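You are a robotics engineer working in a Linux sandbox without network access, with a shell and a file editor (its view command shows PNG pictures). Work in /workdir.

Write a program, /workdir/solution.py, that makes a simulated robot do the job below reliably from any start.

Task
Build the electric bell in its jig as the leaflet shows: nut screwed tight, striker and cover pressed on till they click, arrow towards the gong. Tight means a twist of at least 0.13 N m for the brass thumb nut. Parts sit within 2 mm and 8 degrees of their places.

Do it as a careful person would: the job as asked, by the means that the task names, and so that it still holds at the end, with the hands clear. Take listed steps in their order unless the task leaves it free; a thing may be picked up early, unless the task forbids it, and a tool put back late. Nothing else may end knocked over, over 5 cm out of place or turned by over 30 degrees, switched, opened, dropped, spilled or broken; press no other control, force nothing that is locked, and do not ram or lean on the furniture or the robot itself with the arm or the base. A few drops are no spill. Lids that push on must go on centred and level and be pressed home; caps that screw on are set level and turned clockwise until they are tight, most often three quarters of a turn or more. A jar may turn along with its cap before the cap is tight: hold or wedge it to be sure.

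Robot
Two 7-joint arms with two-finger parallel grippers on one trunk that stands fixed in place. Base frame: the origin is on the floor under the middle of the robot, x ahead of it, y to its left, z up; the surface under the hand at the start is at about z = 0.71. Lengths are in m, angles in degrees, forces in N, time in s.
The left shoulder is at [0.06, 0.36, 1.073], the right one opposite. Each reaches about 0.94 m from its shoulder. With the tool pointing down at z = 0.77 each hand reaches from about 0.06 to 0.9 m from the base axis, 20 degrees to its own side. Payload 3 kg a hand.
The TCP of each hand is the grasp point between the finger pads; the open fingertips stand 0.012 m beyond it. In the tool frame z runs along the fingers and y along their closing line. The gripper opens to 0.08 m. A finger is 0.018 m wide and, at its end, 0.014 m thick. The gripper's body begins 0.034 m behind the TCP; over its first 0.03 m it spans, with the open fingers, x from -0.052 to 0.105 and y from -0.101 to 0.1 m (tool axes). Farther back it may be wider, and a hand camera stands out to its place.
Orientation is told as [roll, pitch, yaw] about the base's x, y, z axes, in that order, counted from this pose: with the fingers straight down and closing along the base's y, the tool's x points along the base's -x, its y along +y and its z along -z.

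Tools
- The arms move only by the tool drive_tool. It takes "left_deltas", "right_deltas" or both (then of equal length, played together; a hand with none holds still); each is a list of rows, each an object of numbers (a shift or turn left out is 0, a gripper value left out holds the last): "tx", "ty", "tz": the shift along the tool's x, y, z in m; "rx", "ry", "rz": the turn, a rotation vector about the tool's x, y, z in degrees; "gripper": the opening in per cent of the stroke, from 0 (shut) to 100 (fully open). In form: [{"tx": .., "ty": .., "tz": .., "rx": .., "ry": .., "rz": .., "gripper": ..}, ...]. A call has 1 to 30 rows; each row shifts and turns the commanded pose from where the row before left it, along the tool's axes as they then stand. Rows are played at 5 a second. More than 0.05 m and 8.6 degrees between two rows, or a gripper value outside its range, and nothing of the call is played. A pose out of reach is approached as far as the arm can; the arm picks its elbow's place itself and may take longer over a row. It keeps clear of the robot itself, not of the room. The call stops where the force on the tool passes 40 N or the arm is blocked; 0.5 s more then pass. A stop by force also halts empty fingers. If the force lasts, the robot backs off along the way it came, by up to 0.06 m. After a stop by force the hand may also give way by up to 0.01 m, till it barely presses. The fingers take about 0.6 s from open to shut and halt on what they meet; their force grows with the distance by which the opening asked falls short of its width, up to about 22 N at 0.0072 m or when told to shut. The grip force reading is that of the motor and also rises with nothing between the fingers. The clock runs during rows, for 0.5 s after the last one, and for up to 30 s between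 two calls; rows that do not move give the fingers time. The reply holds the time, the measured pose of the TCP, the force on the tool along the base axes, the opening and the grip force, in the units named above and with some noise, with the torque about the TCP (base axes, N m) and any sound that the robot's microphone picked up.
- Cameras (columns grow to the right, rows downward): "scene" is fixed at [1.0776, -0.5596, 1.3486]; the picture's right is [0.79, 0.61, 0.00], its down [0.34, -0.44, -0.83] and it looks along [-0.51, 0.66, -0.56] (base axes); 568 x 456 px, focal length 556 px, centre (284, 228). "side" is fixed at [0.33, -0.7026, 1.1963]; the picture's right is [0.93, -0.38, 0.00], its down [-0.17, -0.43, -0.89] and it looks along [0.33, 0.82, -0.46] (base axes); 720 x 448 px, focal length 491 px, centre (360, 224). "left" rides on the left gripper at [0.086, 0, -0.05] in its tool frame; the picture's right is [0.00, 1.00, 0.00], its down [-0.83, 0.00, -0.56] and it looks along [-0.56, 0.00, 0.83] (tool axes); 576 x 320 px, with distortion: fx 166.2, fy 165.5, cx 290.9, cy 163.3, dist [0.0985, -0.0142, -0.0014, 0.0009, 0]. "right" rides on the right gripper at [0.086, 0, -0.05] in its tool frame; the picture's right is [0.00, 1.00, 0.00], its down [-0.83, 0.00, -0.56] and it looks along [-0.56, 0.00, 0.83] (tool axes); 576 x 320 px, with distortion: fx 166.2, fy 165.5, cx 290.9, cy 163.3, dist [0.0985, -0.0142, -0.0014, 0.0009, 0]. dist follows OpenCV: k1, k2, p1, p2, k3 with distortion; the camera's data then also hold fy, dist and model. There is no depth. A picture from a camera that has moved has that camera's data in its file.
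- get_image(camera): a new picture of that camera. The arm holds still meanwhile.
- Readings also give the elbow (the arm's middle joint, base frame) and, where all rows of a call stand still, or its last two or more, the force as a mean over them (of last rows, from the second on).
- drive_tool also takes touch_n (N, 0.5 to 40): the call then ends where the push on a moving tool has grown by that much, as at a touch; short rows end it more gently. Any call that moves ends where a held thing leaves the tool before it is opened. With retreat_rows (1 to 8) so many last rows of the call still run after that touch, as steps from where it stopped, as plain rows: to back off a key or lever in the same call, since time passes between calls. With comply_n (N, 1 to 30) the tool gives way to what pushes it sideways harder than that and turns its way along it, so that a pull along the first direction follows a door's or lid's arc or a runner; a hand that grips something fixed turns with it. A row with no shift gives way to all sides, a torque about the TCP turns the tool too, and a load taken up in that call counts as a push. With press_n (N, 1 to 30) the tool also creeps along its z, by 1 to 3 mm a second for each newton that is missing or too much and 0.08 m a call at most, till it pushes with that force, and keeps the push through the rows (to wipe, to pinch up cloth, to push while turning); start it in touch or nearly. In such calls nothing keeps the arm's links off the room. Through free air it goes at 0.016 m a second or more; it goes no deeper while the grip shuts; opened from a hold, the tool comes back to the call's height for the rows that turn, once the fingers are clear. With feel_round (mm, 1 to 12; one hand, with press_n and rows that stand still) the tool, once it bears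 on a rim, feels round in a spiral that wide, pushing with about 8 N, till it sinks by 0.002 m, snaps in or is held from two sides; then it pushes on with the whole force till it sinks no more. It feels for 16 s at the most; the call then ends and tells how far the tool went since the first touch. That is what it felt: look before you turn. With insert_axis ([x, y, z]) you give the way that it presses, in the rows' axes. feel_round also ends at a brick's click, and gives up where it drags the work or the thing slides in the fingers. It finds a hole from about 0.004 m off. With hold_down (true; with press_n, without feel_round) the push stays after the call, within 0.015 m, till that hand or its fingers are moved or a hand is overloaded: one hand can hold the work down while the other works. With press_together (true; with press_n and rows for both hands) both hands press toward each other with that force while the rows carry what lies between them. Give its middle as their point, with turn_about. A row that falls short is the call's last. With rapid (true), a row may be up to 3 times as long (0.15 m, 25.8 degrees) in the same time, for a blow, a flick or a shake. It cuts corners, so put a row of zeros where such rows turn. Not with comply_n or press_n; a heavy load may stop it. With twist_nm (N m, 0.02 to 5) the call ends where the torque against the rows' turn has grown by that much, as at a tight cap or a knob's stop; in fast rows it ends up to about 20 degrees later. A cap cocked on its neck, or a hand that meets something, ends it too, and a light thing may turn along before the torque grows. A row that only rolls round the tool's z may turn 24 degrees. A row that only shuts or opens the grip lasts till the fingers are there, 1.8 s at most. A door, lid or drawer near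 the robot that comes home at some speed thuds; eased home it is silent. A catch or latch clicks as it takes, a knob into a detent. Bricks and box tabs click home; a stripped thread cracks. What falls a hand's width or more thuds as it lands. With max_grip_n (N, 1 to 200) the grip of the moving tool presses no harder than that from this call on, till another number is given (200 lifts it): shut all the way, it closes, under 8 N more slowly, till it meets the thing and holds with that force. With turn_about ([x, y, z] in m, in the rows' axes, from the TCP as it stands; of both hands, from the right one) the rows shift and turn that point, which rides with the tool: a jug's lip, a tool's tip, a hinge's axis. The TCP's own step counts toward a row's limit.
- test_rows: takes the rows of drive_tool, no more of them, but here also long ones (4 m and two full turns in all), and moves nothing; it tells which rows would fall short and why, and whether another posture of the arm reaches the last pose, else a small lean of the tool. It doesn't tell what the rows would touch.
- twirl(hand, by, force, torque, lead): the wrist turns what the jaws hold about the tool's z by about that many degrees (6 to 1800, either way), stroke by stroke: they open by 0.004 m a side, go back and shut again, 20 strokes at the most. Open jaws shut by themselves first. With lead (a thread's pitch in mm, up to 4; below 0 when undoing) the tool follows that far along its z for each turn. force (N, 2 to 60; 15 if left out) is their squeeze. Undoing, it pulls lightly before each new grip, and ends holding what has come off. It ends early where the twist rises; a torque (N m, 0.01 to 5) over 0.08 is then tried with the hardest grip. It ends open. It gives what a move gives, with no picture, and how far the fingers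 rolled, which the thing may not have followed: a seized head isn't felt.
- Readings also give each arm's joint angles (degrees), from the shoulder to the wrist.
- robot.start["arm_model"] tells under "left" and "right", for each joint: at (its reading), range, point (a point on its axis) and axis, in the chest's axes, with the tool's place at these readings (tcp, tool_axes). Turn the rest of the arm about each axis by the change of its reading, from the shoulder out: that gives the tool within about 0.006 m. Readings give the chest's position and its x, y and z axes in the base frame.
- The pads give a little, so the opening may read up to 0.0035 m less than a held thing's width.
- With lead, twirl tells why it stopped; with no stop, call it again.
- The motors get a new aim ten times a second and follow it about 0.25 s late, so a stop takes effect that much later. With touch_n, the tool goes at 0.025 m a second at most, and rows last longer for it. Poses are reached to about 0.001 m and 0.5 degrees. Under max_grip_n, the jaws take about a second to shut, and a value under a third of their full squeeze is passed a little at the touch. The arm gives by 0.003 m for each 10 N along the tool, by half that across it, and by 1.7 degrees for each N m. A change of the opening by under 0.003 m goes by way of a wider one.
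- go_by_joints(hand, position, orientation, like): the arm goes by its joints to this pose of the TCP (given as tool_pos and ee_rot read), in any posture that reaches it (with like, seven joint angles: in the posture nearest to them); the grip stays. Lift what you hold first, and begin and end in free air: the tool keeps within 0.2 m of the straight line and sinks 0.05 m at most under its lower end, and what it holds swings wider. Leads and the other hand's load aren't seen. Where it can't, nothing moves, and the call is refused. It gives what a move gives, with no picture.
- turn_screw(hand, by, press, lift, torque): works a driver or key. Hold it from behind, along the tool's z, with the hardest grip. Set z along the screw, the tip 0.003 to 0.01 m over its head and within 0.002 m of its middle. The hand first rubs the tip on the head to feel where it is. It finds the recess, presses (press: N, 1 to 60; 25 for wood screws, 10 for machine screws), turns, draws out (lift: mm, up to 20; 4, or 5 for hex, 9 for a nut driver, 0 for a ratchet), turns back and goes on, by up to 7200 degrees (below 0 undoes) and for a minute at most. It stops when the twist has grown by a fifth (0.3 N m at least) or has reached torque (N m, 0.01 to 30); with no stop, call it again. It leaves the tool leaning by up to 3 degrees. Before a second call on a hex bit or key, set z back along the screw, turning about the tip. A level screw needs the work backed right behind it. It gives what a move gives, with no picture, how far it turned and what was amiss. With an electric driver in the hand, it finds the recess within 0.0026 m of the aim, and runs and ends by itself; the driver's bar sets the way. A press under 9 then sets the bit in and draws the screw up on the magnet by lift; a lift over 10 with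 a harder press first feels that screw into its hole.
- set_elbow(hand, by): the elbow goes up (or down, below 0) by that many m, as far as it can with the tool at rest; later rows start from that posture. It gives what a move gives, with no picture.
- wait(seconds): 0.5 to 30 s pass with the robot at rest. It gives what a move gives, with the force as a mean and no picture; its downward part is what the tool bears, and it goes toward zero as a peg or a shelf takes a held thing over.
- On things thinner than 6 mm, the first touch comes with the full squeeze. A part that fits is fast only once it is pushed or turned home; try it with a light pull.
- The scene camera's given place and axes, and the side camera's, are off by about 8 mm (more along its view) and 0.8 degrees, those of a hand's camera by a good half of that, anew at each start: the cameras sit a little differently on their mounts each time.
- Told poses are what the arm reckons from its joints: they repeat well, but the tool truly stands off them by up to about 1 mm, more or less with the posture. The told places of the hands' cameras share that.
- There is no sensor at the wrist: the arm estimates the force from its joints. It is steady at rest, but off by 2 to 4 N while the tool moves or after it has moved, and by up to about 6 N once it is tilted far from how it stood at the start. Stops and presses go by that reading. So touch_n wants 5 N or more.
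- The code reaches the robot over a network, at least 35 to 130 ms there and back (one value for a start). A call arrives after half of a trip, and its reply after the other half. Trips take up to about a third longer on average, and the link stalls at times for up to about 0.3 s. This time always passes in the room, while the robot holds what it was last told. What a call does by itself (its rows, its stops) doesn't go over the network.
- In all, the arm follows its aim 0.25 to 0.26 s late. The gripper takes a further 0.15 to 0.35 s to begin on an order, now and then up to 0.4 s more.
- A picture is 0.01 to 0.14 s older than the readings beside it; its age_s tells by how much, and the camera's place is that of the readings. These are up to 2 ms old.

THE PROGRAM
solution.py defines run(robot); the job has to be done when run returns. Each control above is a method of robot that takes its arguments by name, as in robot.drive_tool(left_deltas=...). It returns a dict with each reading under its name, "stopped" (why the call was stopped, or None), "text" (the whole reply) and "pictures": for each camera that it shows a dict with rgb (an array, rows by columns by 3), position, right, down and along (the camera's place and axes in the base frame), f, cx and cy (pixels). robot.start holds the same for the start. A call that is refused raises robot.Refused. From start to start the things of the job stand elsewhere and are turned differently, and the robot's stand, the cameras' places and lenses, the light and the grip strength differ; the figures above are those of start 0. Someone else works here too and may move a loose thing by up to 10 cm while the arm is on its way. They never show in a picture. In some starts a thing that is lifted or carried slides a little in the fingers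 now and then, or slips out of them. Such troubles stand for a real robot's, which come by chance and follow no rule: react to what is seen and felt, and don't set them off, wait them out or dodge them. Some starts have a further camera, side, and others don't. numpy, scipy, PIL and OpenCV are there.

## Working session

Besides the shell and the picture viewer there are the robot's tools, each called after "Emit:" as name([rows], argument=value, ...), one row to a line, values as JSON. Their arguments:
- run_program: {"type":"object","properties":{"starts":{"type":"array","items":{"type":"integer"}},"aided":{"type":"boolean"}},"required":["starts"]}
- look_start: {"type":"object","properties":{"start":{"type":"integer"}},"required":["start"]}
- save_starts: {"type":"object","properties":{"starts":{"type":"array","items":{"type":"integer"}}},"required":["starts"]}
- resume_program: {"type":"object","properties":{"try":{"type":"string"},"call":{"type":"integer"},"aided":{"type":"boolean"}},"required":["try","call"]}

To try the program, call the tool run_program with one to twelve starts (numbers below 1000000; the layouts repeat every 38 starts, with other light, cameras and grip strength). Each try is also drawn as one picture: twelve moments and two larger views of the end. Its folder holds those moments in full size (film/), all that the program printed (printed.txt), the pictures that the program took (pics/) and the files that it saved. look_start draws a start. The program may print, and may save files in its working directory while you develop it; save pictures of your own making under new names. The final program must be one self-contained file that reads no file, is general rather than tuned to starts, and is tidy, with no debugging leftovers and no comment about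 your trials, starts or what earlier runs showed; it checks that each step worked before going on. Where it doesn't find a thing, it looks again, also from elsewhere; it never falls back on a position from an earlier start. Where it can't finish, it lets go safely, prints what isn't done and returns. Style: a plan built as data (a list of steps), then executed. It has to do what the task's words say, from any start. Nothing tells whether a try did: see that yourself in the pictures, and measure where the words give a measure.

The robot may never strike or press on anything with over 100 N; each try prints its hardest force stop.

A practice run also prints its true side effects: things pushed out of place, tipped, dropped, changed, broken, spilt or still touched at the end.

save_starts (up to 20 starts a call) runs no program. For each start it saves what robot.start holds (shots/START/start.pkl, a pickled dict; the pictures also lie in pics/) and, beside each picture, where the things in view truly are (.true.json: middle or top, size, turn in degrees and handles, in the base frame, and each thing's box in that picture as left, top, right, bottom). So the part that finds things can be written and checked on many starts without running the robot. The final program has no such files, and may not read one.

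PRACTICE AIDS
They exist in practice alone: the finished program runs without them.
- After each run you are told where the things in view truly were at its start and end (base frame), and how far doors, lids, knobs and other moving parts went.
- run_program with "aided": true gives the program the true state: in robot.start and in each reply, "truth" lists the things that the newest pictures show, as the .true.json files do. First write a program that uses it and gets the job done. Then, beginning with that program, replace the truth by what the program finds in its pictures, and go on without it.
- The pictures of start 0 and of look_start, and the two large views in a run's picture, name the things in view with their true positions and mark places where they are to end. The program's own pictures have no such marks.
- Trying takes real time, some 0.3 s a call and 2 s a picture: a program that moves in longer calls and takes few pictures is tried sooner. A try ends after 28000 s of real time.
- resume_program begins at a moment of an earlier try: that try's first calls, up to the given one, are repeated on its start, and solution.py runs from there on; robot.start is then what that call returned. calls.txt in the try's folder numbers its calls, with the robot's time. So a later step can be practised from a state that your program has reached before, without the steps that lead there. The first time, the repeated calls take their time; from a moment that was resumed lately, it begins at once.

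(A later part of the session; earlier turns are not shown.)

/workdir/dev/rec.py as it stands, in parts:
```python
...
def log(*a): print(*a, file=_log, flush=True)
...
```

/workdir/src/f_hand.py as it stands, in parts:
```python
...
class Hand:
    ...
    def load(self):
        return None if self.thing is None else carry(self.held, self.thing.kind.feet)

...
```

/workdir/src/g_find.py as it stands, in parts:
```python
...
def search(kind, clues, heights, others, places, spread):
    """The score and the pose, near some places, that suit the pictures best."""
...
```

Emit:
run_program(starts=[0,7,17,18,37,6,3,4], aided=true)

```text
start 0: the program ran to its end; ended at 920 s after 406 calls; force stops 0; side effects: none; picture: runs/015_start0/film.png
truly, at the start (base frame, m): iron yoke middle [0.606, 0.086, 0.739], turned -81.0 degrees; bell coil middle [0.438, 0.101, 0.734], turned -102.0 degrees; bell coil middle [0.409, 0.191, 0.723], turned 89.0 degrees; white gong spacer middle [0.529, -0.236, 0.734], turned 45.0 degrees; chrome gong middle [0.436, 0.001, 0.733], turned -83.0 degrees; brass thumb nut middle [0.527, -0.31, 0.717], turned 106.0 degrees; bell striker middle [0.61, 0.176, 0.731], turned -115.0 degrees; red bell cover middle [0.672, -0.232, 0.741], turned 14.0 degrees; wound coil middle [0.898, -0.126, 0.937], turned -90.0 degrees; bell leaflet middle [0.521, 0.454, 0.843], turned -92.0 degrees; wound coil middle [0.898, -0.226, 0.937], turned -90.0 degrees; wound coil middle [0.898, -0.026, 0.937], turned -90.0 degrees; tape strip middle [0.81, -0.129, 0.8], turned -87.0 degrees; tape strip middle [0.809, -0.113, 0.8], turned -87.0 degrees; tape strip middle [0.81, -0.1, 0.8], turned -86.0 degrees; tape strip middle [0.807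, -0.085, 0.8], turned -86.0 degrees
truly, at the end (base frame, m): iron yoke middle [0.536, 0.002, 0.747], turned -91.0 degrees; bell coil middle [0.551, 0.002, 0.75], turned -91.0 degrees; bell coil middle [0.521, 0.002, 0.75], turned 89.0 degrees; white gong spacer middle [0.535, -0.063, 0.742], turned 60.0 degrees; chrome gong middle [0.535, -0.062, 0.744], turned 43.0 degrees; brass thumb nut middle [0.535, -0.063, 0.759], turned -80.0 degrees; bell striker middle [0.536, -0.005, 0.764], turned -90.0 degrees; red bell cover middle [0.536, 0.012, 0.757], turned -90.0 degrees; taped coil middle [0.18, 0.76, 0.757], turned -43.0 degrees; taped coil middle [0.135, 0.755, 0.757], turned 57.0 degrees; taped coil middle [0.155, 0.795, 0.757], turned -36.0 degrees; taped coil middle [0.09, 0.76, 0.757], turned 18.0 degrees; taped coil middle [0.11, 0.8, 0.757], turned -73.0 degrees; taped coil middle [0.04, 0.75, 0.757], turned -80.0 degrees; taped coil middle [0.055, 0.795, 0.757], turned -56.0 degrees; bell leaflet middle [0.521, 0.454, 0.843], turned -92.0 degrees
truly, parts that move: tape strip length turns from 0 (shut) to 110 (open) degrees: -0.1 at the start, -0.1 to -0.1 on the way, -0.1 at the end; tape strip length turns from 0 (shut) to 110 (open) degrees: -0.1 at the start, -0.1 to -0.1 on the way, -0.1 at the end; tape strip length turns from 0 (shut) to 110 (open) degrees: -0.1 at the start, -0.1 to -0.1 on the way, -0.1 at the end; tape strip length turns from 0 (shut) to 110 (open) degrees: 0.1 at the start, 0.1 to 0.1 on the way, 0.1 at the end; tape strip length turns from 0 (shut) to 110 (open) degrees: 0.1 at the start, 0.1 to 0.1 on the way, 0.1 at the end
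The bell is built.
real 2248 cpu 183 MB 310

start 7: the program ran to its end; ended at 997 s after 434 calls; force stops 0; side effects: none; picture: runs/015_start7/film.png
truly, at the start (base frame, m): iron yoke middle [0.716, 0.177, 0.715], turned 25.0 degrees; bell coil middle [0.568, 0.088, 0.734], turned 103.0 degrees; bell coil middle [0.622, 0.196, 0.734], turned -61.0 degrees; white gong spacer middle [0.552, -0.335, 0.718], turned -33.0 degrees; chrome gong middle [0.689, -0.261, 0.728], turned -28.0 degrees; brass thumb nut middle [0.528, -0.216, 0.732], turned -134.0 degrees; bell striker middle [0.664, 0.1, 0.726], turned -5.0 degrees; red bell cover middle [0.677, -0.165, 0.748], turned -174.0 degrees; black bell base middle [0.585, -0.027, 0.747], turned -90.0 degrees; tape strip middle [0.858, -0.203, 0.8], turned -85.0 degrees; bell board middle [0.585, -0.027, 0.724], turned -90.0 degrees; started masking tape roll middle [0.776, -0.166, 0.714], turned -90.0 degrees; bell leaflet middle [0.594, 0.452, 0.843], turned -91.0 degrees; tape strip length middle [0.87, -0.202, 0.8], turned to -0.1 degrees (shut 0.0, open 110.0); tape strip length middle [0.882, -0.201, 0.8], turned to 0.1 degrees (shut 0.0, open 110.0); tape strip length middle [0.894, -0.2, 0.8], turned to -0.0 degrees (shut 0.0, open 110.0)
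truly, at the end (base frame, m): iron yoke middle [0.584, 0.002, 0.747], turned 90.0 degrees; bell coil middle [0.569, 0.002, 0.75], turned 91.0 degrees; bell coil middle [0.599, 0.002, 0.75], turned -90.0 degrees; white gong spacer middle [0.585, -0.063, 0.742], turned -90.0 degrees; chrome gong middle [0.584, -0.062, 0.744], turned 99.0 degrees; brass thumb nut middle [0.585, -0.062, 0.759], turned 163.0 degrees; bell striker middle [0.585, -0.004, 0.764], turned -90.0 degrees; red bell cover middle [0.585, 0.013, 0.757], turned -90.0 degrees; taped coil middle [0.23, 0.76, 0.757], turned -43.0 degrees; taped coil middle [0.185, 0.755, 0.757], turned 57.0 degrees; taped coil middle [0.14, 0.76, 0.757], turned 18.0 degrees; taped coil middle [0.205, 0.795, 0.757], turned -36.0 degrees; taped coil middle [0.16, 0.8, 0.757], turned -73.0 degrees; taped coil middle [0.09, 0.75, 0.757], turned -80.0 degrees; taped coil middle [0.105, 0.795, 0.757], turned -56.0 degrees; taped coil middle [0.13, 0.84, 0.757], turned 41.0 degrees
truly, parts that move: tape strip length turns from 0 (shut) to 110 (open) degrees: -0.1 at the start, -0.1 to -0.1 on the way, -0.1 at the end; tape strip length turns from 0 (shut) to 110 (open) degrees: 0.1 at the start, 0.1 to 0.1 on the way, 0.1 at the end; tape strip length turns from 0 (shut) to 110 (open) degrees: -0 at the start, -0 to -0 on the way, -0 at the end; tape strip length turns from 0 (shut) to 110 (open) degrees: -0.1 at the start, -0.1 to -0.1 on the way, -0.1 at the end; tape strip length turns from 0 (shut) to 110 (open) degrees: -0.1 at the start, -0.1 to -0.1 on the way, -0.1 at the end; tape strip length turns from 0 (shut) to 110 (open) degrees: -0.1 at the start, -0.1 to -0.1 on the way, -0.1 at the end; tape strip length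 turns from 0 (shut) to 110 (open) degrees: -0.1 at the start, -0.1 to -0.1 on the way, -0.1 at the end; tape strip length turns from 0 (shut) to 110 (open) degrees: 0.1 at the start, 0.1 to 0.1 on the way, 0.1 at the end
yoke: no clear way for the right hand
yoke: there is no room to set the yoke down
The bell is built.
real 2460 cpu 209 MB 309

start 17: the program ran to its end; ended at 1197 s after 499 calls; force stops 0; side effects: none; picture: runs/015_start17/film.png
truly, at the start (base frame, m): iron yoke middle [0.715, 0.187, 0.715], turned 159.0 degrees; bell coil middle [0.47, -0.003, 0.719], turned -64.0 degrees; bell coil middle [0.469, 0.183, 0.719], turned 143.0 degrees; white gong spacer middle [0.629, -0.331, 0.719], turned 134.0 degrees; chrome gong middle [0.538, -0.334, 0.718], turned 42.0 degrees; brass thumb nut middle [0.684, -0.327, 0.717], turned -25.0 degrees; bell striker middle [0.701, -0.023, 0.719], turned 90.0 degrees; red bell cover middle [0.681, 0.09, 0.748], turned 8.0 degrees; bell leaflet middle [0.59, 0.452, 0.843], turned -89.0 degrees; black bell base middle [0.585, -0.027, 0.747], turned -90.0 degrees; bell board middle [0.585, -0.027, 0.724], turned -90.0 degrees; brown scrap box middle [0.853, 0.356, 0.78], turned -86.0 degrees; wound coil middle [0.948, 0.174, 0.937], turned -90.0 degrees; started masking tape roll middle [0.776, -0.166, 0.714], turned -90.0 degrees; turret clamp lever middle [0.972, 0.27, 0.914], turned to -0.0 degrees (shut 0.0, open 55.0); tape strip middle [0.858, -0.203, 0.8], turned -85.0 degrees
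truly, at the end (base frame, m): iron yoke middle [0.586, 0.002, 0.747], turned -90.0 degrees; bell coil middle [0.571, 0.002, 0.75], turned -90.0 degrees; bell coil middle [0.601, 0.002, 0.75], turned 90.0 degrees; white gong spacer middle [0.585, -0.063, 0.742], turned -104.0 degrees; chrome gong middle [0.586, -0.063, 0.744], turned 85.0 degrees; brass thumb nut middle [0.586, -0.063, 0.759], turned -146.0 degrees; bell striker middle [0.586, -0.005, 0.764], turned -90.0 degrees; red bell cover middle [0.586, 0.012, 0.757], turned -90.0 degrees; taped coil middle [0.23, 0.76, 0.757], turned -43.0 degrees; taped coil middle [0.185, 0.755, 0.757], turned 57.0 degrees; taped coil middle [0.14, 0.76, 0.757], turned 18.0 degrees; taped coil middle [0.205, 0.795, 0.757], turned -36.0 degrees; taped coil middle [0.16, 0.8, 0.757], turned -73.0 degrees; taped coil middle [0.09, 0.75, 0.757], turned -80.0 degrees; taped coil middle [0.105, 0.795, 0.757], turned -56.0 degrees; taped coil middle [0.13, 0.84, 0.757], turned 41.0 degrees
truly, parts that move: turret clamp lever turns from 0 (shut) to 55 (open) degrees: -0 at the start, -0 to -0 on the way, -0 at the end; tape strip length turns from 0 (shut) to 110 (open) degrees: -0.1 at the start, -0.1 to 0.1 on the way, 0.1 at the end; tape strip length turns from 0 (shut) to 110 (open) degrees: 0.1 at the start, 0.1 to 0.1 on the way, 0.1 at the end; tape strip length turns from 0 (shut) to 110 (open) degrees: -0.1 at the start, -0.1 to -0.1 on the way, -0.1 at the end; tape strip end turns from 0 (shut) to 110 (open) degrees: -0 at the start, -0 to -0 on the way, -0 at the end; tape strip length turns from 0 (shut) to 110 (open) degrees: -0.1 at the start, -0.1 to -0.1 on the way, -0.1 at the end; tape strip length turns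 from 0 (shut) to 110 (open) degrees: -0.1 at the start, -0.1 to -0.1 on the way, -0.1 at the end; tape strip length turns from 0 (shut) to 110 (open) degrees: -0 at the start, -0 to -0 on the way, -0 at the end
yoke: the fingers met something on their way to the yoke
yoke: there is no room to set the yoke down
The bell is built.
real 2704 cpu 301 MB 310

start 18: the program ran to its end; ended at 833 s after 365 calls; force stops 0; side effects: none; picture: runs/015_start18/film.png
truly, at the start (base frame, m): iron yoke middle [0.469, 0.181, 0.739], turned 100.0 degrees; bell coil middle [0.389, 0.174, 0.734], turned -155.0 degrees; bell coil middle [0.48, 0.296, 0.734], turned -174.0 degrees; white gong spacer middle [0.45, -0.205, 0.719], turned -164.0 degrees; chrome gong middle [0.559, -0.067, 0.733], turned -42.0 degrees; brass thumb nut middle [0.388, -0.084, 0.732], turned 79.0 degrees; bell striker middle [0.582, 0.263, 0.728], turned 102.0 degrees; red bell cover middle [0.607, 0.096, 0.743], turned -173.0 degrees; black bell base middle [0.485, 0.073, 0.747], turned -90.0 degrees; bell board middle [0.485, 0.073, 0.724], turned -90.0 degrees; bell leaflet middle [0.467, 0.551, 0.843], turned -89.0 degrees; started masking tape roll middle [0.676, -0.066, 0.714], turned -90.0 degrees; wound coil middle [0.848, -0.026, 0.937], turned -90.0 degrees; wound coil middle [0.848, -0.126, 0.937], turned -90.0 degrees; wound coil middle [0.848, 0.074, 0.937], turned -90.0 degrees; wound coil middle [0.848, 0.274, 0.937], turned -90.0 degrees
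truly, at the end (base frame, m): iron yoke middle [0.485, 0.102, 0.747], turned 90.0 degrees; bell coil middle [0.47, 0.102, 0.75], turned -90.0 degrees; bell coil middle [0.5, 0.101, 0.75], turned -90.0 degrees; white gong spacer middle [0.485, 0.037, 0.742], turned -158.0 degrees; chrome gong middle [0.485, 0.037, 0.744], turned -173.0 degrees; brass thumb nut middle [0.485, 0.037, 0.759], turned 32.0 degrees; bell striker middle [0.485, 0.095, 0.764], turned -90.0 degrees; red bell cover middle [0.485, 0.112, 0.757], turned -90.0 degrees; bell leaflet middle [0.462, 0.55, 0.843], turned -91.0 degrees; taped coil middle [0.13, 0.86, 0.757], turned -43.0 degrees; taped coil middle [0.085, 0.855, 0.757], turned 57.0 degrees
truly, parts that move: tape strip length turns from 0 (shut) to 110 (open) degrees: -0.1 at the start, -0.1 to -0.1 on the way, -0.1 at the end; turret handle turns from 0 (shut) to 180 (open) degrees: 0 at the start, 0 to 0 on the way, 0 at the end; tape strip length turns from 0 (shut) to 110 (open) degrees: 0.1 at the start, 0.1 to 0.1 on the way, 0.1 at the end; tape strip length turns from 0 (shut) to 110 (open) degrees: -0.2 at the start, -0.2 to -0.2 on the way, -0.2 at the end; turret clamp lever turns from 0 (shut) to 55 (open) degrees: -0 at the start, -0 to -0 on the way, -0 at the end; tape strip length turns from 0 (shut) to 110 (open) degrees: -0.1 at the start, -0.1 to -0.1 on the way, -0.1 at the end; tape strip length turns from 0 (shut) to 110 (open) degrees: -0.1 at the start, -0.1 to -0.1 on the way, -0.1 at the end; tape strip length turns from 0 (shut) to 110 (open) degrees: -0.1 at the start, -0.1 to -0.1 on the way, -0.1 at the end
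The bell is built.
real 2163 cpu 166 MB 310

start 37: the program ran to its end; ended at 857 s after 380 calls; force stops 0; side effects: none; picture: runs/015_start37/film.png
truly, at the start (base frame, m): iron yoke middle [0.721, 0.01, 0.739], turned 90.0 degrees; bell coil middle [0.514, -0.007, 0.719], turned 162.0 degrees; bell coil middle [0.776, 0.209, 0.722], turned -69.0 degrees; white gong spacer middle [0.575, -0.333, 0.719], turned -68.0 degrees; chrome gong middle [0.654, -0.319, 0.718], turned 141.0 degrees; brass thumb nut middle [0.539, -0.272, 0.732], turned -159.0 degrees; bell striker middle [0.659, 0.151, 0.734], turned 167.0 degrees; red bell cover middle [0.753, -0.131, 0.743], turned 4.0 degrees; bell leaflet middle [0.635, 0.459, 0.843], turned -92.0 degrees; black bell base middle [0.635, -0.027, 0.747], turned -90.0 degrees; bell board middle [0.635, -0.027, 0.724], turned -90.0 degrees; started masking tape roll middle [0.826, -0.166, 0.714], turned -90.0 degrees; broken bobbin middle [0.85, 0.32, 0.723], turned -90.0 degrees
truly, at the end (base frame, m): iron yoke middle [0.635, 0.003, 0.747], turned 90.0 degrees; bell coil middle [0.65, 0.003, 0.75], turned 90.0 degrees; bell coil middle [0.62, 0.003, 0.75], turned -90.0 degrees; white gong spacer middle [0.635, -0.062, 0.742], turned -77.0 degrees; chrome gong middle [0.635, -0.063, 0.744], turned -77.0 degrees; brass thumb nut middle [0.635, -0.063, 0.759], turned 175.0 degrees; bell striker middle [0.635, -0.005, 0.764], turned -90.0 degrees; red bell cover middle [0.635, 0.012, 0.757], turned -90.0 degrees; taped coil middle [0.235, 0.755, 0.757], turned 57.0 degrees; taped coil middle [0.28, 0.76, 0.757], turned -43.0 degrees; taped coil middle [0.19, 0.76, 0.757], turned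 18.0 degrees; taped coil middle [0.14, 0.75, 0.757], turned -80.0 degrees
truly, parts that move: tape strip end turns from 0 (shut) to 110 (open) degrees: -0 at the start, -0 to -0 on the way, -0 at the end; tape strip length turns from 0 (shut) to 110 (open) degrees: -0.1 at the start, -0.1 to -0.1 on the way, -0.1 at the end; tape strip end turns from 0 (shut) to 110 (open) degrees: -0 at the start, -0 to -0 on the way, -0 at the end; tape strip end turns from 0 (shut) to 110 (open) degrees: -0 at the start, -0 to -0 on the way, -0 at the end; tape strip length turns from 0 (shut) to 110 (open) degrees: -0.1 at the start, -0.1 to -0.1 on the way, -0.1 at the end; tape strip length turns from 0 (shut) to 110 (open) degrees: 0.1 at the start, 0.1 to 0.1 on the way, 0.1 at the end; tape strip length turns from 0 (shut) to 110 (open) degrees: -0.1 at the start, -0.1 to -0.1 on the way, -0.1 at the end; tape strip length turns from 0 (shut) to 110 (open) degrees: -0.1 at the start, -0.1 to -0.1 on the way, -0.1 at the end
The bell is built.
real 2182 cpu 161 MB 310

start 6: the program ran to its end; ended at 931 s after 400 calls; force stops 0; side effects: none; picture: runs/015_start6/film.png
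truly, at the start (base frame, m): iron yoke middle [0.665, 0.166, 0.715], turned 21.0 degrees; bell coil middle [0.422, -0.088, 0.726], turned -47.0 degrees; bell coil middle [0.445, 0.09, 0.734], turned 16.0 degrees; white gong spacer middle [0.47, -0.051, 0.734], turned 109.0 degrees; chrome gong middle [0.647, -0.25, 0.729], turned -21.0 degrees; brass thumb nut middle [0.529, -0.289, 0.732], turned -17.0 degrees; bell striker middle [0.672, 0.005, 0.716], turned 71.0 degrees; red bell cover middle [0.471, -0.376, 0.733], turned -103.0 degrees; bell leaflet middle [0.526, 0.412, 0.843], turned -93.0 degrees; wound coil middle [0.898, -0.276, 0.937], turned -90.0 degrees; wound coil middle [0.898, -0.376, 0.937], turned -90.0 degrees; tape strip middle [0.807, -0.275, 0.8], turned -85.0 degrees; tape strip middle [0.808, -0.253, 0.8], turned -85.0 degrees; tape strip length middle [0.82, -0.274, 0.8], turned to -0.1 degrees (shut 0.0, open 110.0); wound coil middle [0.898, -0.176, 0.937], turned -90.0 degrees; tape strip length middle [0.82, -0.252, 0.8], turned to -0.1 degrees (shut 0.0, open 110.0)
truly, at the end (base frame, m): iron yoke middle [0.535, -0.047, 0.747], turned 91.0 degrees; bell coil middle [0.519, -0.047, 0.75], turned 91.0 degrees; bell coil middle [0.549, -0.047, 0.75], turned 91.0 degrees; white gong spacer middle [0.535, -0.113, 0.742], turned 14.0 degrees; chrome gong middle [0.535, -0.113, 0.744], turned 82.0 degrees; brass thumb nut middle [0.535, -0.113, 0.759], turned -63.0 degrees; bell striker middle [0.535, -0.055, 0.764], turned -90.0 degrees; red bell cover middle [0.535, -0.038, 0.757], turned -90.0 degrees; taped coil middle [0.18, 0.71, 0.757], turned -43.0 degrees; taped coil middle [0.135, 0.705, 0.757], turned 57.0 degrees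; taped coil middle [0.155, 0.745, 0.757], turned -36.0 degrees; taped coil middle [0.09, 0.71, 0.757], turned 18.0 degrees; taped coil middle [0.04, 0.7, 0.757], turned -80.0 degrees; taped coil middle [0.055, 0.745, 0.757], turned -56.0 degrees; taped coil middle [0.08, 0.79, 0.757], turned 41.0 degrees
truly, parts that move: tape strip length turns from 0 (shut) to 110 (open) degrees: -0.1 at the start, -0.1 to -0.1 on the way, -0.1 at the end; tape strip length turns from 0 (shut) to 110 (open) degrees: -0.1 at the start, -0.1 to -0.1 on the way, -0.1 at the end; tape strip length turns from 0 (shut) to 110 (open) degrees: 0.1 at the start, 0.1 to 0.1 on the way, 0.1 at the end; tape strip length turns from 0 (shut) to 110 (open) degrees: -0.1 at the start, -0.1 to -0.1 on the way, -0.1 at the end; tape strip length turns from 0 (shut) to 110 (open) degrees: -0.1 at the start, -0.1 to -0.1 on the way, -0.1 at the end; tape strip length turns from 0 (shut) to 110 (open) degrees: -0.1 at the start, -0.1 to -0.1 on the way, -0.1 at the end; tape strip length turns from 0 (shut) to 110 (open) degrees: 0 at the start, 0 to 0 on the way, 0 at the end; tape strip length turns from 0 (shut) to 110 (open) degrees: 0.1 at the start, 0.1 to 0.1 on the way, 0.1 at the end
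yoke: no clear way for the right hand
The bell is built.
real 2284 cpu 188 MB 311

start 3: the program ran to its end; ended at 391 s after 176 calls; force stops 0; side effects: none; picture: runs/015_start3/film.png
truly, at the start (base frame, m): iron yoke middle [0.493, 0.171, 0.739], turned 104.0 degrees; bell coil middle [0.466, -0.023, 0.719], turned 120.0 degrees; bell coil middle [0.631, 0.177, 0.734], turned 11.0 degrees; white gong spacer middle [0.472, 0.054, 0.718], turned -86.0 degrees; chrome gong middle [0.716, 0.139, 0.718], turned -136.0 degrees; brass thumb nut middle [0.638, -0.23, 0.717], turned -151.0 degrees; bell striker middle [0.663, 0.275, 0.731], turned -53.0 degrees; red bell cover middle [0.708, -0.102, 0.743], turned 133.0 degrees; black bell base middle [0.585, 0.073, 0.747], turned -90.0 degrees; bell board middle [0.585, 0.073, 0.724], turned -90.0 degrees; bell leaflet middle [0.591, 0.554, 0.843], turned -90.0 degrees; wound coil middle [0.948, -0.026, 0.937], turned -90.0 degrees; wound coil middle [0.948, 0.074, 0.937], turned -90.0 degrees; wound coil middle [0.948, -0.126, 0.937], turned -90.0 degrees; started masking tape roll middle [0.778, -0.065, 0.714], turned -89.0 degrees; wound coil middle [0.948, 0.174, 0.937], turned -90.0 degrees
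truly, at the end (base frame, m): iron yoke middle [0.585, 0.101, 0.747], turned 90.0 degrees; bell coil middle [0.599, 0.101, 0.75], turned -90.0 degrees; bell coil middle [0.57, 0.101, 0.75], turned -90.0 degrees; white gong spacer middle [0.54, -0.047, 0.734], turned 146.0 degrees; chrome gong middle [0.716, 0.139, 0.718], turned -136.0 degrees; brass thumb nut middle [0.638, -0.23, 0.717], turned -151.0 degrees; bell striker middle [0.663, 0.275, 0.731], turned -53.0 degrees; red bell cover middle [0.708, -0.102, 0.743], turned 133.0 degrees; black bell base middle [0.585, 0.073, 0.747], turned -90.0 degrees; bell board middle [0.585, 0.073, 0.724], turned -90.0 degrees; started masking tape roll middle [0.778, -0.065, 0.714], turned -89.0 degrees; tape strip middle [0.856, 0.131, 0.8], turned -87.0 degrees; tape strip middle [0.858, 0.147, 0.8], turned -87.0 degrees; tape strip length middle [0.868, 0.132, 0.8], turned to -0.1 degrees (shut 0.0, open 110.0); tape strip middle [0.857, 0.162, 0.8], turned -87.0 degrees; tape strip length middle [0.87, 0.148, 0.8], turned to -0.1 degrees (shut 0.0, open 110.0)
truly, parts that move: tape strip length turns from 0 (shut) to 110 (open) degrees: -0.1 at the start, -0.1 to -0.1 on the way, -0.1 at the end; tape strip length turns from 0 (shut) to 110 (open) degrees: -0.1 at the start, -0.1 to -0.1 on the way, -0.1 at the end; tape strip length turns from 0 (shut) to 110 (open) degrees: -0.1 at the start, -0.1 to -0.1 on the way, -0.1 at the end; tape strip length turns from 0 (shut) to 110 (open) degrees: -0.1 at the start, -0.1 to -0.1 on the way, -0.1 at the end; tape strip length turns from 0 (shut) to 110 (open) degrees: -0.1 at the start, -0.1 to -0.1 on the way, -0.1 at the end; tape strip length turns from 0 (shut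) to 110 (open) degrees: -0.1 at the start, -0.1 to -0.1 on the way, -0.1 at the end; tape strip length turns from 0 (shut) to 110 (open) degrees: -0.1 at the start, -0.1 to -0.1 on the way, -0.1 at the end; tape strip length turns from 0 (shut) to 110 (open) degrees: 0.1 at the start, 0.1 to 0.1 on the way, 0.1 at the end
spacer: stopped in row 8 (right hand): the held thing left the tool; the commanded pose is now the measured one
ut(todo[0]):
                   ~~~~~~~~~~~~~~~~^^^^^^^^^
  File "solution.py", line 1664, in carry_out
    self.advance(step, thing)
    ~~~~~~~~~~~~^^^^^^^^^^^^^
  File "solution.py", line 1677, in advance
    log('ADVANCE', step.part, 't%d' % self.active.reading['time'], 'found' * thing.found, 'seated' * thing.seated, None if thing.at is None else (thing.middle.round(1), round(angle(thing.at[:3, 2], EZ))))  #dev
                                                                                          ~~~~~~~~~^~~~~~~~~~~~~~
TypeError: can't multiply sequence by non-int of type 'numpy.bool'

real 1059 cpu 123 MB 308

start 4: the program ran to its end; ended at 784 s after 346 calls; force stops 0; side effects: none; picture: runs/015_start4/film.png
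truly, at the start (base frame, m): iron yoke middle [0.394, -0.046, 0.739], turned -34.0 degrees; bell coil middle [0.522, 0.002, 0.734], turned 157.0 degrees; bell coil middle [0.358, 0.008, 0.723], turned 83.0 degrees; white gong spacer middle [0.371, -0.135, 0.719], turned -48.0 degrees; chrome gong middle [0.622, -0.051, 0.718], turned 91.0 degrees; brass thumb nut middle [0.386, -0.402, 0.717], turned 135.0 degrees; bell striker middle [0.543, 0.085, 0.738], turned 24.0 degrees; red bell cover middle [0.412, -0.281, 0.748], turned -92.0 degrees; brown scrap box middle [0.753, 0.256, 0.78], turned -86.0 degrees; turret clamp lever middle [0.872, 0.17, 0.914], turned to -0.0 degrees (shut 0.0, open 55.0); tape strip middle [0.757, 0.063, 0.8], turned -86.0 degrees; bell leaflet middle [0.476, 0.363, 0.843], turned -88.0 degrees; wound coil middle [0.848, 0.074, 0.937], turned -90.0 degrees; tape strip length middle [0.769, 0.064, 0.8], turned to -0.1 degrees (shut 0.0, open 110.0); tape strip middle [0.759, 0.049, 0.8], turned -86.0 degrees; emergency stop knob middle [0.86, 0.355, 0.946], slid to 0.0 (shut 0.0, open 0.007)
truly, at the end (base frame, m): iron yoke middle [0.484, -0.098, 0.747], turned -89.0 degrees; bell coil middle [0.499, -0.098, 0.75], turned 91.0 degrees; bell coil middle [0.469, -0.098, 0.75], turned 90.0 degrees; white gong spacer middle [0.485, -0.163, 0.742], turned 46.0 degrees; chrome gong middle [0.485, -0.162, 0.744], turned 164.0 degrees; brass thumb nut middle [0.485, -0.163, 0.759], turned -91.0 degrees; bell striker middle [0.485, -0.105, 0.764], turned -90.0 degrees; red bell cover middle [0.485, -0.088, 0.757], turned -90.0 degrees; taped coil middle [0.13, 0.66, 0.757], turned -43.0 degrees; taped coil middle [0.105, 0.695, 0.757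], turned -36.0 degrees
truly, parts that move: turret clamp lever turns from 0 (shut) to 55 (open) degrees: -0 at the start, -0 to -0 on the way, -0 at the end; tape strip length turns from 0 (shut) to 110 (open) degrees: -0.1 at the start, -0.1 to -0.1 on the way, -0.1 at the end; emergency stop knob slides from 0 (shut) to 7 (open) mm: 0 at the start, 0 to 0 on the way, 0 at the end; tape strip length turns from 0 (shut) to 110 (open) degrees: -0.1 at the start, -0.1 to -0.1 on the way, -0.1 at the end; tape strip length turns from 0 (shut) to 110 (open) degrees: -0.1 at the start, -0.1 to -0.1 on the way, -0.1 at the end; tape strip length turns from 0 (shut) to 110 (open) degrees: 0.1 at the start, 0.1 to 0.1 on the way, 0.1 at the end; tape strip end turns from 0 (shut) to 110 (open) degrees: 16 at the start, 16 to 16 on the way, 16 at the end; tape strip length turns from 0 (shut) to 110 (open) degrees: -0.1 at the start, -0.1 to -0.1 on the way, -0.1 at the end
The bell is built.
real 1952 cpu 154 MB 328
```

```bash
cd /workdir
for s in 0 7 17 18 37 6 3 4; do echo "== $s"; grep -h "TRUE slip" runs/015_start$s/log.txt | sed -E 's/ +/ /g; s/\[ /[/g' | awk '{print}' | python3 -c "
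import sys,re
for l in sys.stdin:
    v=[float(x) for x in re.findall(r'-?\d+\.?\d*',l)]
    if max(map(abs,v[:6]))>1.5 or abs(v[6]-v[8])>4: print(l.strip())
"; grep -h "SETBACK\|twisted\|refused\|gone" runs/015_start$s/log.txt | cut -c1-150; done
```

```text
== 0
== 7
TRUE slip [0. -0.7 -0.4] fit [-8.2 -0.3 2.3] tilt 98 mine 97 125
TRUE slip [8.1 0.5 -1.8] fit [-0.1 -0.1 -0. ] tilt 98 mine 125 125
TRUE slip [0.1 -0.3 -0.6] fit [-1.8 -0.1 0.6] tilt 13 mine 12 15
TRUE slip [0.7 1.2 0.1] fit [-2.1 0. 1.7] tilt 0 mine 0 7
TRUE slip [2.8 1.1 -2.3] fit [0.4 0. -0.2] tilt 7 mine 0 0
TRUE slip [0.4 -0. -0.1] fit [-0.8 -0. -0.6] tilt 171 mine 9 0
TRUE slip [0.1 0.1 0.2] fit [-0.6 -0. -0.4] tilt 179 mine 0 1
SETBACK no clear way for the right hand
SETBACK there is no room to set the yoke down
SETBACK there is no room to set the yoke down
  gone gong [224.07  93.31  28.23]
== 17
TRUE slip [0.4 -0.2 0.6] fit [-5.6 -0.2 3.6] tilt 97 mine 97 97
TRUE slip [-0.4 -0.5 -0.6] fit [-0.1 0.1 -0.1] tilt 0 mine 0 5
SETBACK the fingers met something on their way to the yoke
  gone coil [-277.29  205.25   -0.17]
SETBACK there is no room to set the yoke down
  gone coil [-64.65  87.28  14.57]
== 18
TRUE slip [0. -0.8 0.6] fit [-1.6 0.1 1.7] tilt 1 mine 0 9
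  twisted [-100.2  -26.2  126.2  152.6   40.5   11.2   39.5]
== 37
== 6
SETBACK no clear way for the right hand
SETBACK no clear way for the right hand
== 3
TRUE slip [-0.6 0.1 3.1] fit [-0.6 -0.1 3.3] tilt 1 mine 0 1
SETBACK stopped in row 8 (right hand): the held thing left the tool; the commanded pose is now the measured one
== 4
TRUE slip [0.8 -0.6 0. ] fit [0.4 -0. -1.4] tilt 10 mine 10 16
```

```bash
cd /workdir && cat > dev/forces.py <<'E'
import sys,re
for run in sys.argv[1:]:
    print('==',run); ctx=''
    for l in open('/workdir/runs/%s/log.txt'%run):
        if l.startswith('ADVANCE'): ctx=l.split()[1]
        m=re.search(r'F\[([^\]]*)\]',l)
        if m and l.startswith('   #'):
            f=[float(x) for x in m.group(1).split()]
            big=max(map(abs,f))>=7 and 'press_n' not in l
            t12="'touch_n': 12" in l and 'stopped' in l
            if big or t12 or 'thud' in l or 'heard' in l and 'snap' not in l or ('stopped' in l and 'touch_n' not in l and 'press_n' not in l and 'twirl' not in l):
                print(ctx,re.sub(r' +',' ',re.sub(r'(left|right) joints allow.*?\]','',l.strip()))[:170])
E
python3 dev/forces.py 015_start{0,7,17,18,37,6,3,4}
```

```text
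== 015_start0
spacer #156 t333 r drive n1 g- {'touch_n': 8} -> [37.04 0.2 22.84] F[3. 0. 7.] w16.8 gf22 j[39 36 -6] 
striker #362 t834 r drive n1 g- -> [-56.29 0.61 63.09] F[2. 1. 8.] w0.0 gf18 j[34 37 5] 
cover #394 t900 r drive n3 g- {'touch_n': 8} -> [-38.69 0.39 67.9 ] F[-1. 0. 7.] w0.0 gf17 j[27 35 10] 
cover #396 t902 r drive n1 g- -> [-38.89 0.49 67.9 ] F[-2. -0. 7.] w0.0 gf17 j[27 35 10] 
== 015_start7
striker #389 t911 r drive n3 g- {'touch_n': 8} -> [-55.34 -0.53 62.61] F[-4. -2. 7.] w0.0 gf24 j[34 42 3] 
striker #391 t914 r drive n1 g- -> [-55.64 -0.43 62.61] F[-4. -1. 8.] w0.0 gf24 j[33 42 3] 
cover #424 t978 r drive n1 g- -> [-39.54 -0.26 67.6 ] F[-1. -0. 9.] w0.0 gf22 j[31 40 5] 
== 015_start17
yoke #134 t388 l drive n2 g- {'touch_n': 8} -> [-143.25 46.28 31.51] F[-3. -2. 10.] w36.4 gf29 j[ 2 56 18] 
spacer #287 t726 r drive n1 g- {'touch_n': 8} -> [36.1 0.51 23.29] F[ 0. -1. 7.] w16.8 gf29 j[16 42 14] 
striker #456 t1107 r drive n1 g- -> [-56.68 0.74 62.73] F[-1. 3. 8.] w0.0 gf21 j[35 42 1] 
cover #487 t1177 r drive n2 g- {'touch_n': 8} -> [-39.38 0.33 67.62] F[-2. 0. 7.] w0.0 gf15 j[20 41 16] 
cover #489 t1180 r drive n1 g- -> [-39.48 0.63 67.62] F[-3. 1. 9.] w0.0 gf14 j[20 41 16] 
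== 015_start18
== 015_start37
coil #113 t253 l drive n2 g- {'touch_n': 8} -> [-113.07 159.77 9.08] F[-1. -2. 8.] w25.7 gf44 j[12 72 10] 
striker #335 t764 l drive n1 g- -> [-56.59 0.41 63.03] F[-2. 0. 7.] w0.0 gf33 j[ 39 44 -10] 
cover #369 t838 r drive n3 g- {'touch_n': 8} -> [-39.5 -0.08 67.55] F[-2. -1. 7.] w0.0 gf31 j[20 47 15] 
cover #371 t841 r drive n1 g- -> [-39.7 -0.08 67.55] F[-4. -3. 10.] w0.0 gf30 j[20 47 15] 
== 015_start6
striker #358 t846 r drive n1 g- -> [-56.86 1.11 62.61] F[-1. -2. 9.] w0.0 gf31 j[35 33 1] 
cover #389 t912 r drive n2 g- {'touch_n': 8} -> [-39.46 0.5 67.4 ] F[1. 0. 7.] w0.0 gf33 j[13 33 20] 
cover #391 t914 r drive n1 g- -> [-39.66 0.7 67.41] F[0. 0. 8.] w0.0 gf32 j[13 34 20] 
== 015_start3
spacer #175 t390 r drive n9 g- -> [ 68.77 -18.23 83.79] F[2. 2. 0.] w0.0 gf26 j[21 36 15] | stopped in row 8 (right hand): the held thing left the tool; the commanded pose is no
== 015_start4
spacer #160 t371 r drive n2 g- {'touch_n': 10} -> [36.44 -0.3 24.36] F[-3. 2. 7.] w17.2 gf32 j[ 64 34 -31] | head pan, tilt: [-11.4, 54.1]
striker #301 t694 r drive n3 g- {'touch_n': 8} -> [-55.9 -0.01 62.55] F[ 1. -3. 7.] w0.0 gf24 j[44 26 -9] | head pan, tilt: [-11.4, 54.1]
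```

```bash
cd /workdir && cat > dev/leaf.py <<'E'
import sys,glob,pickle,numpy as np
for run in sys.argv[1:]:
    last={}
    for f in sorted(glob.glob('/workdir/runs/%s/v*.pkl'%run)):
        d=pickle.load(open(f,'rb'))
        for t in d['truth'] or []:
            if any(k in t['name'] for k in ('leaflet','board','tape roll','scrap')):
                c=np.r_[1000*np.array(t['centre']),t.get('yaw',t.get('turn',0))]
                if t['name'] in last and np.abs(c-last[t['name']][0]).max()>0.7: print(run,t['name'],last[t['name']][1],'->',f[-8:-4],(c-last[t['name']][0]).round(1))
                if t['name'] not in last or np.abs(c-last[t['name']][0]).max()>0.7: last[t['name']]=[c,f[-8:-4]]
                last[t['name']][1]=f[-8:-4]
E
python3 -c "
import pickle;print(pickle.load(open('runs/015_start0/v003.pkl','rb'))['truth'][0])"; python3 dev/leaf.py 015_start{0,7,17,18,37,6,3,4}
```

```text
{'name': 'iron yoke', 'centre': [0.606, 0.086, 0.739], 'size': [0.012, 0.046, 0.029], 'yaw': -81.0, 'tilt': 0, 'foot_top_z': [0.725, 0.754]}
015_start7 bell board v030 -> v031 [-1.  0.  0.  0.]
015_start17 bell leaflet v019 -> v029 [-3.  8.  0.  0.]
015_start17 bell leaflet v029 -> v031 [0. 3. 0. 0.]
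015_start18 bell board v013 -> v014 [-1.  0.  0.  0.]
015_start18 bell leaflet v016 -> v017 [-5. -1.  0. -2.]
015_start18 bell board v018 -> v019 [1. 0. 0. 0.]
015_start37 bell leaflet v009 -> v055 [-3.  4.  0. -1.]
015_start4 bell leaflet v024 -> v025 [-3.  7.  0.  0.]
```

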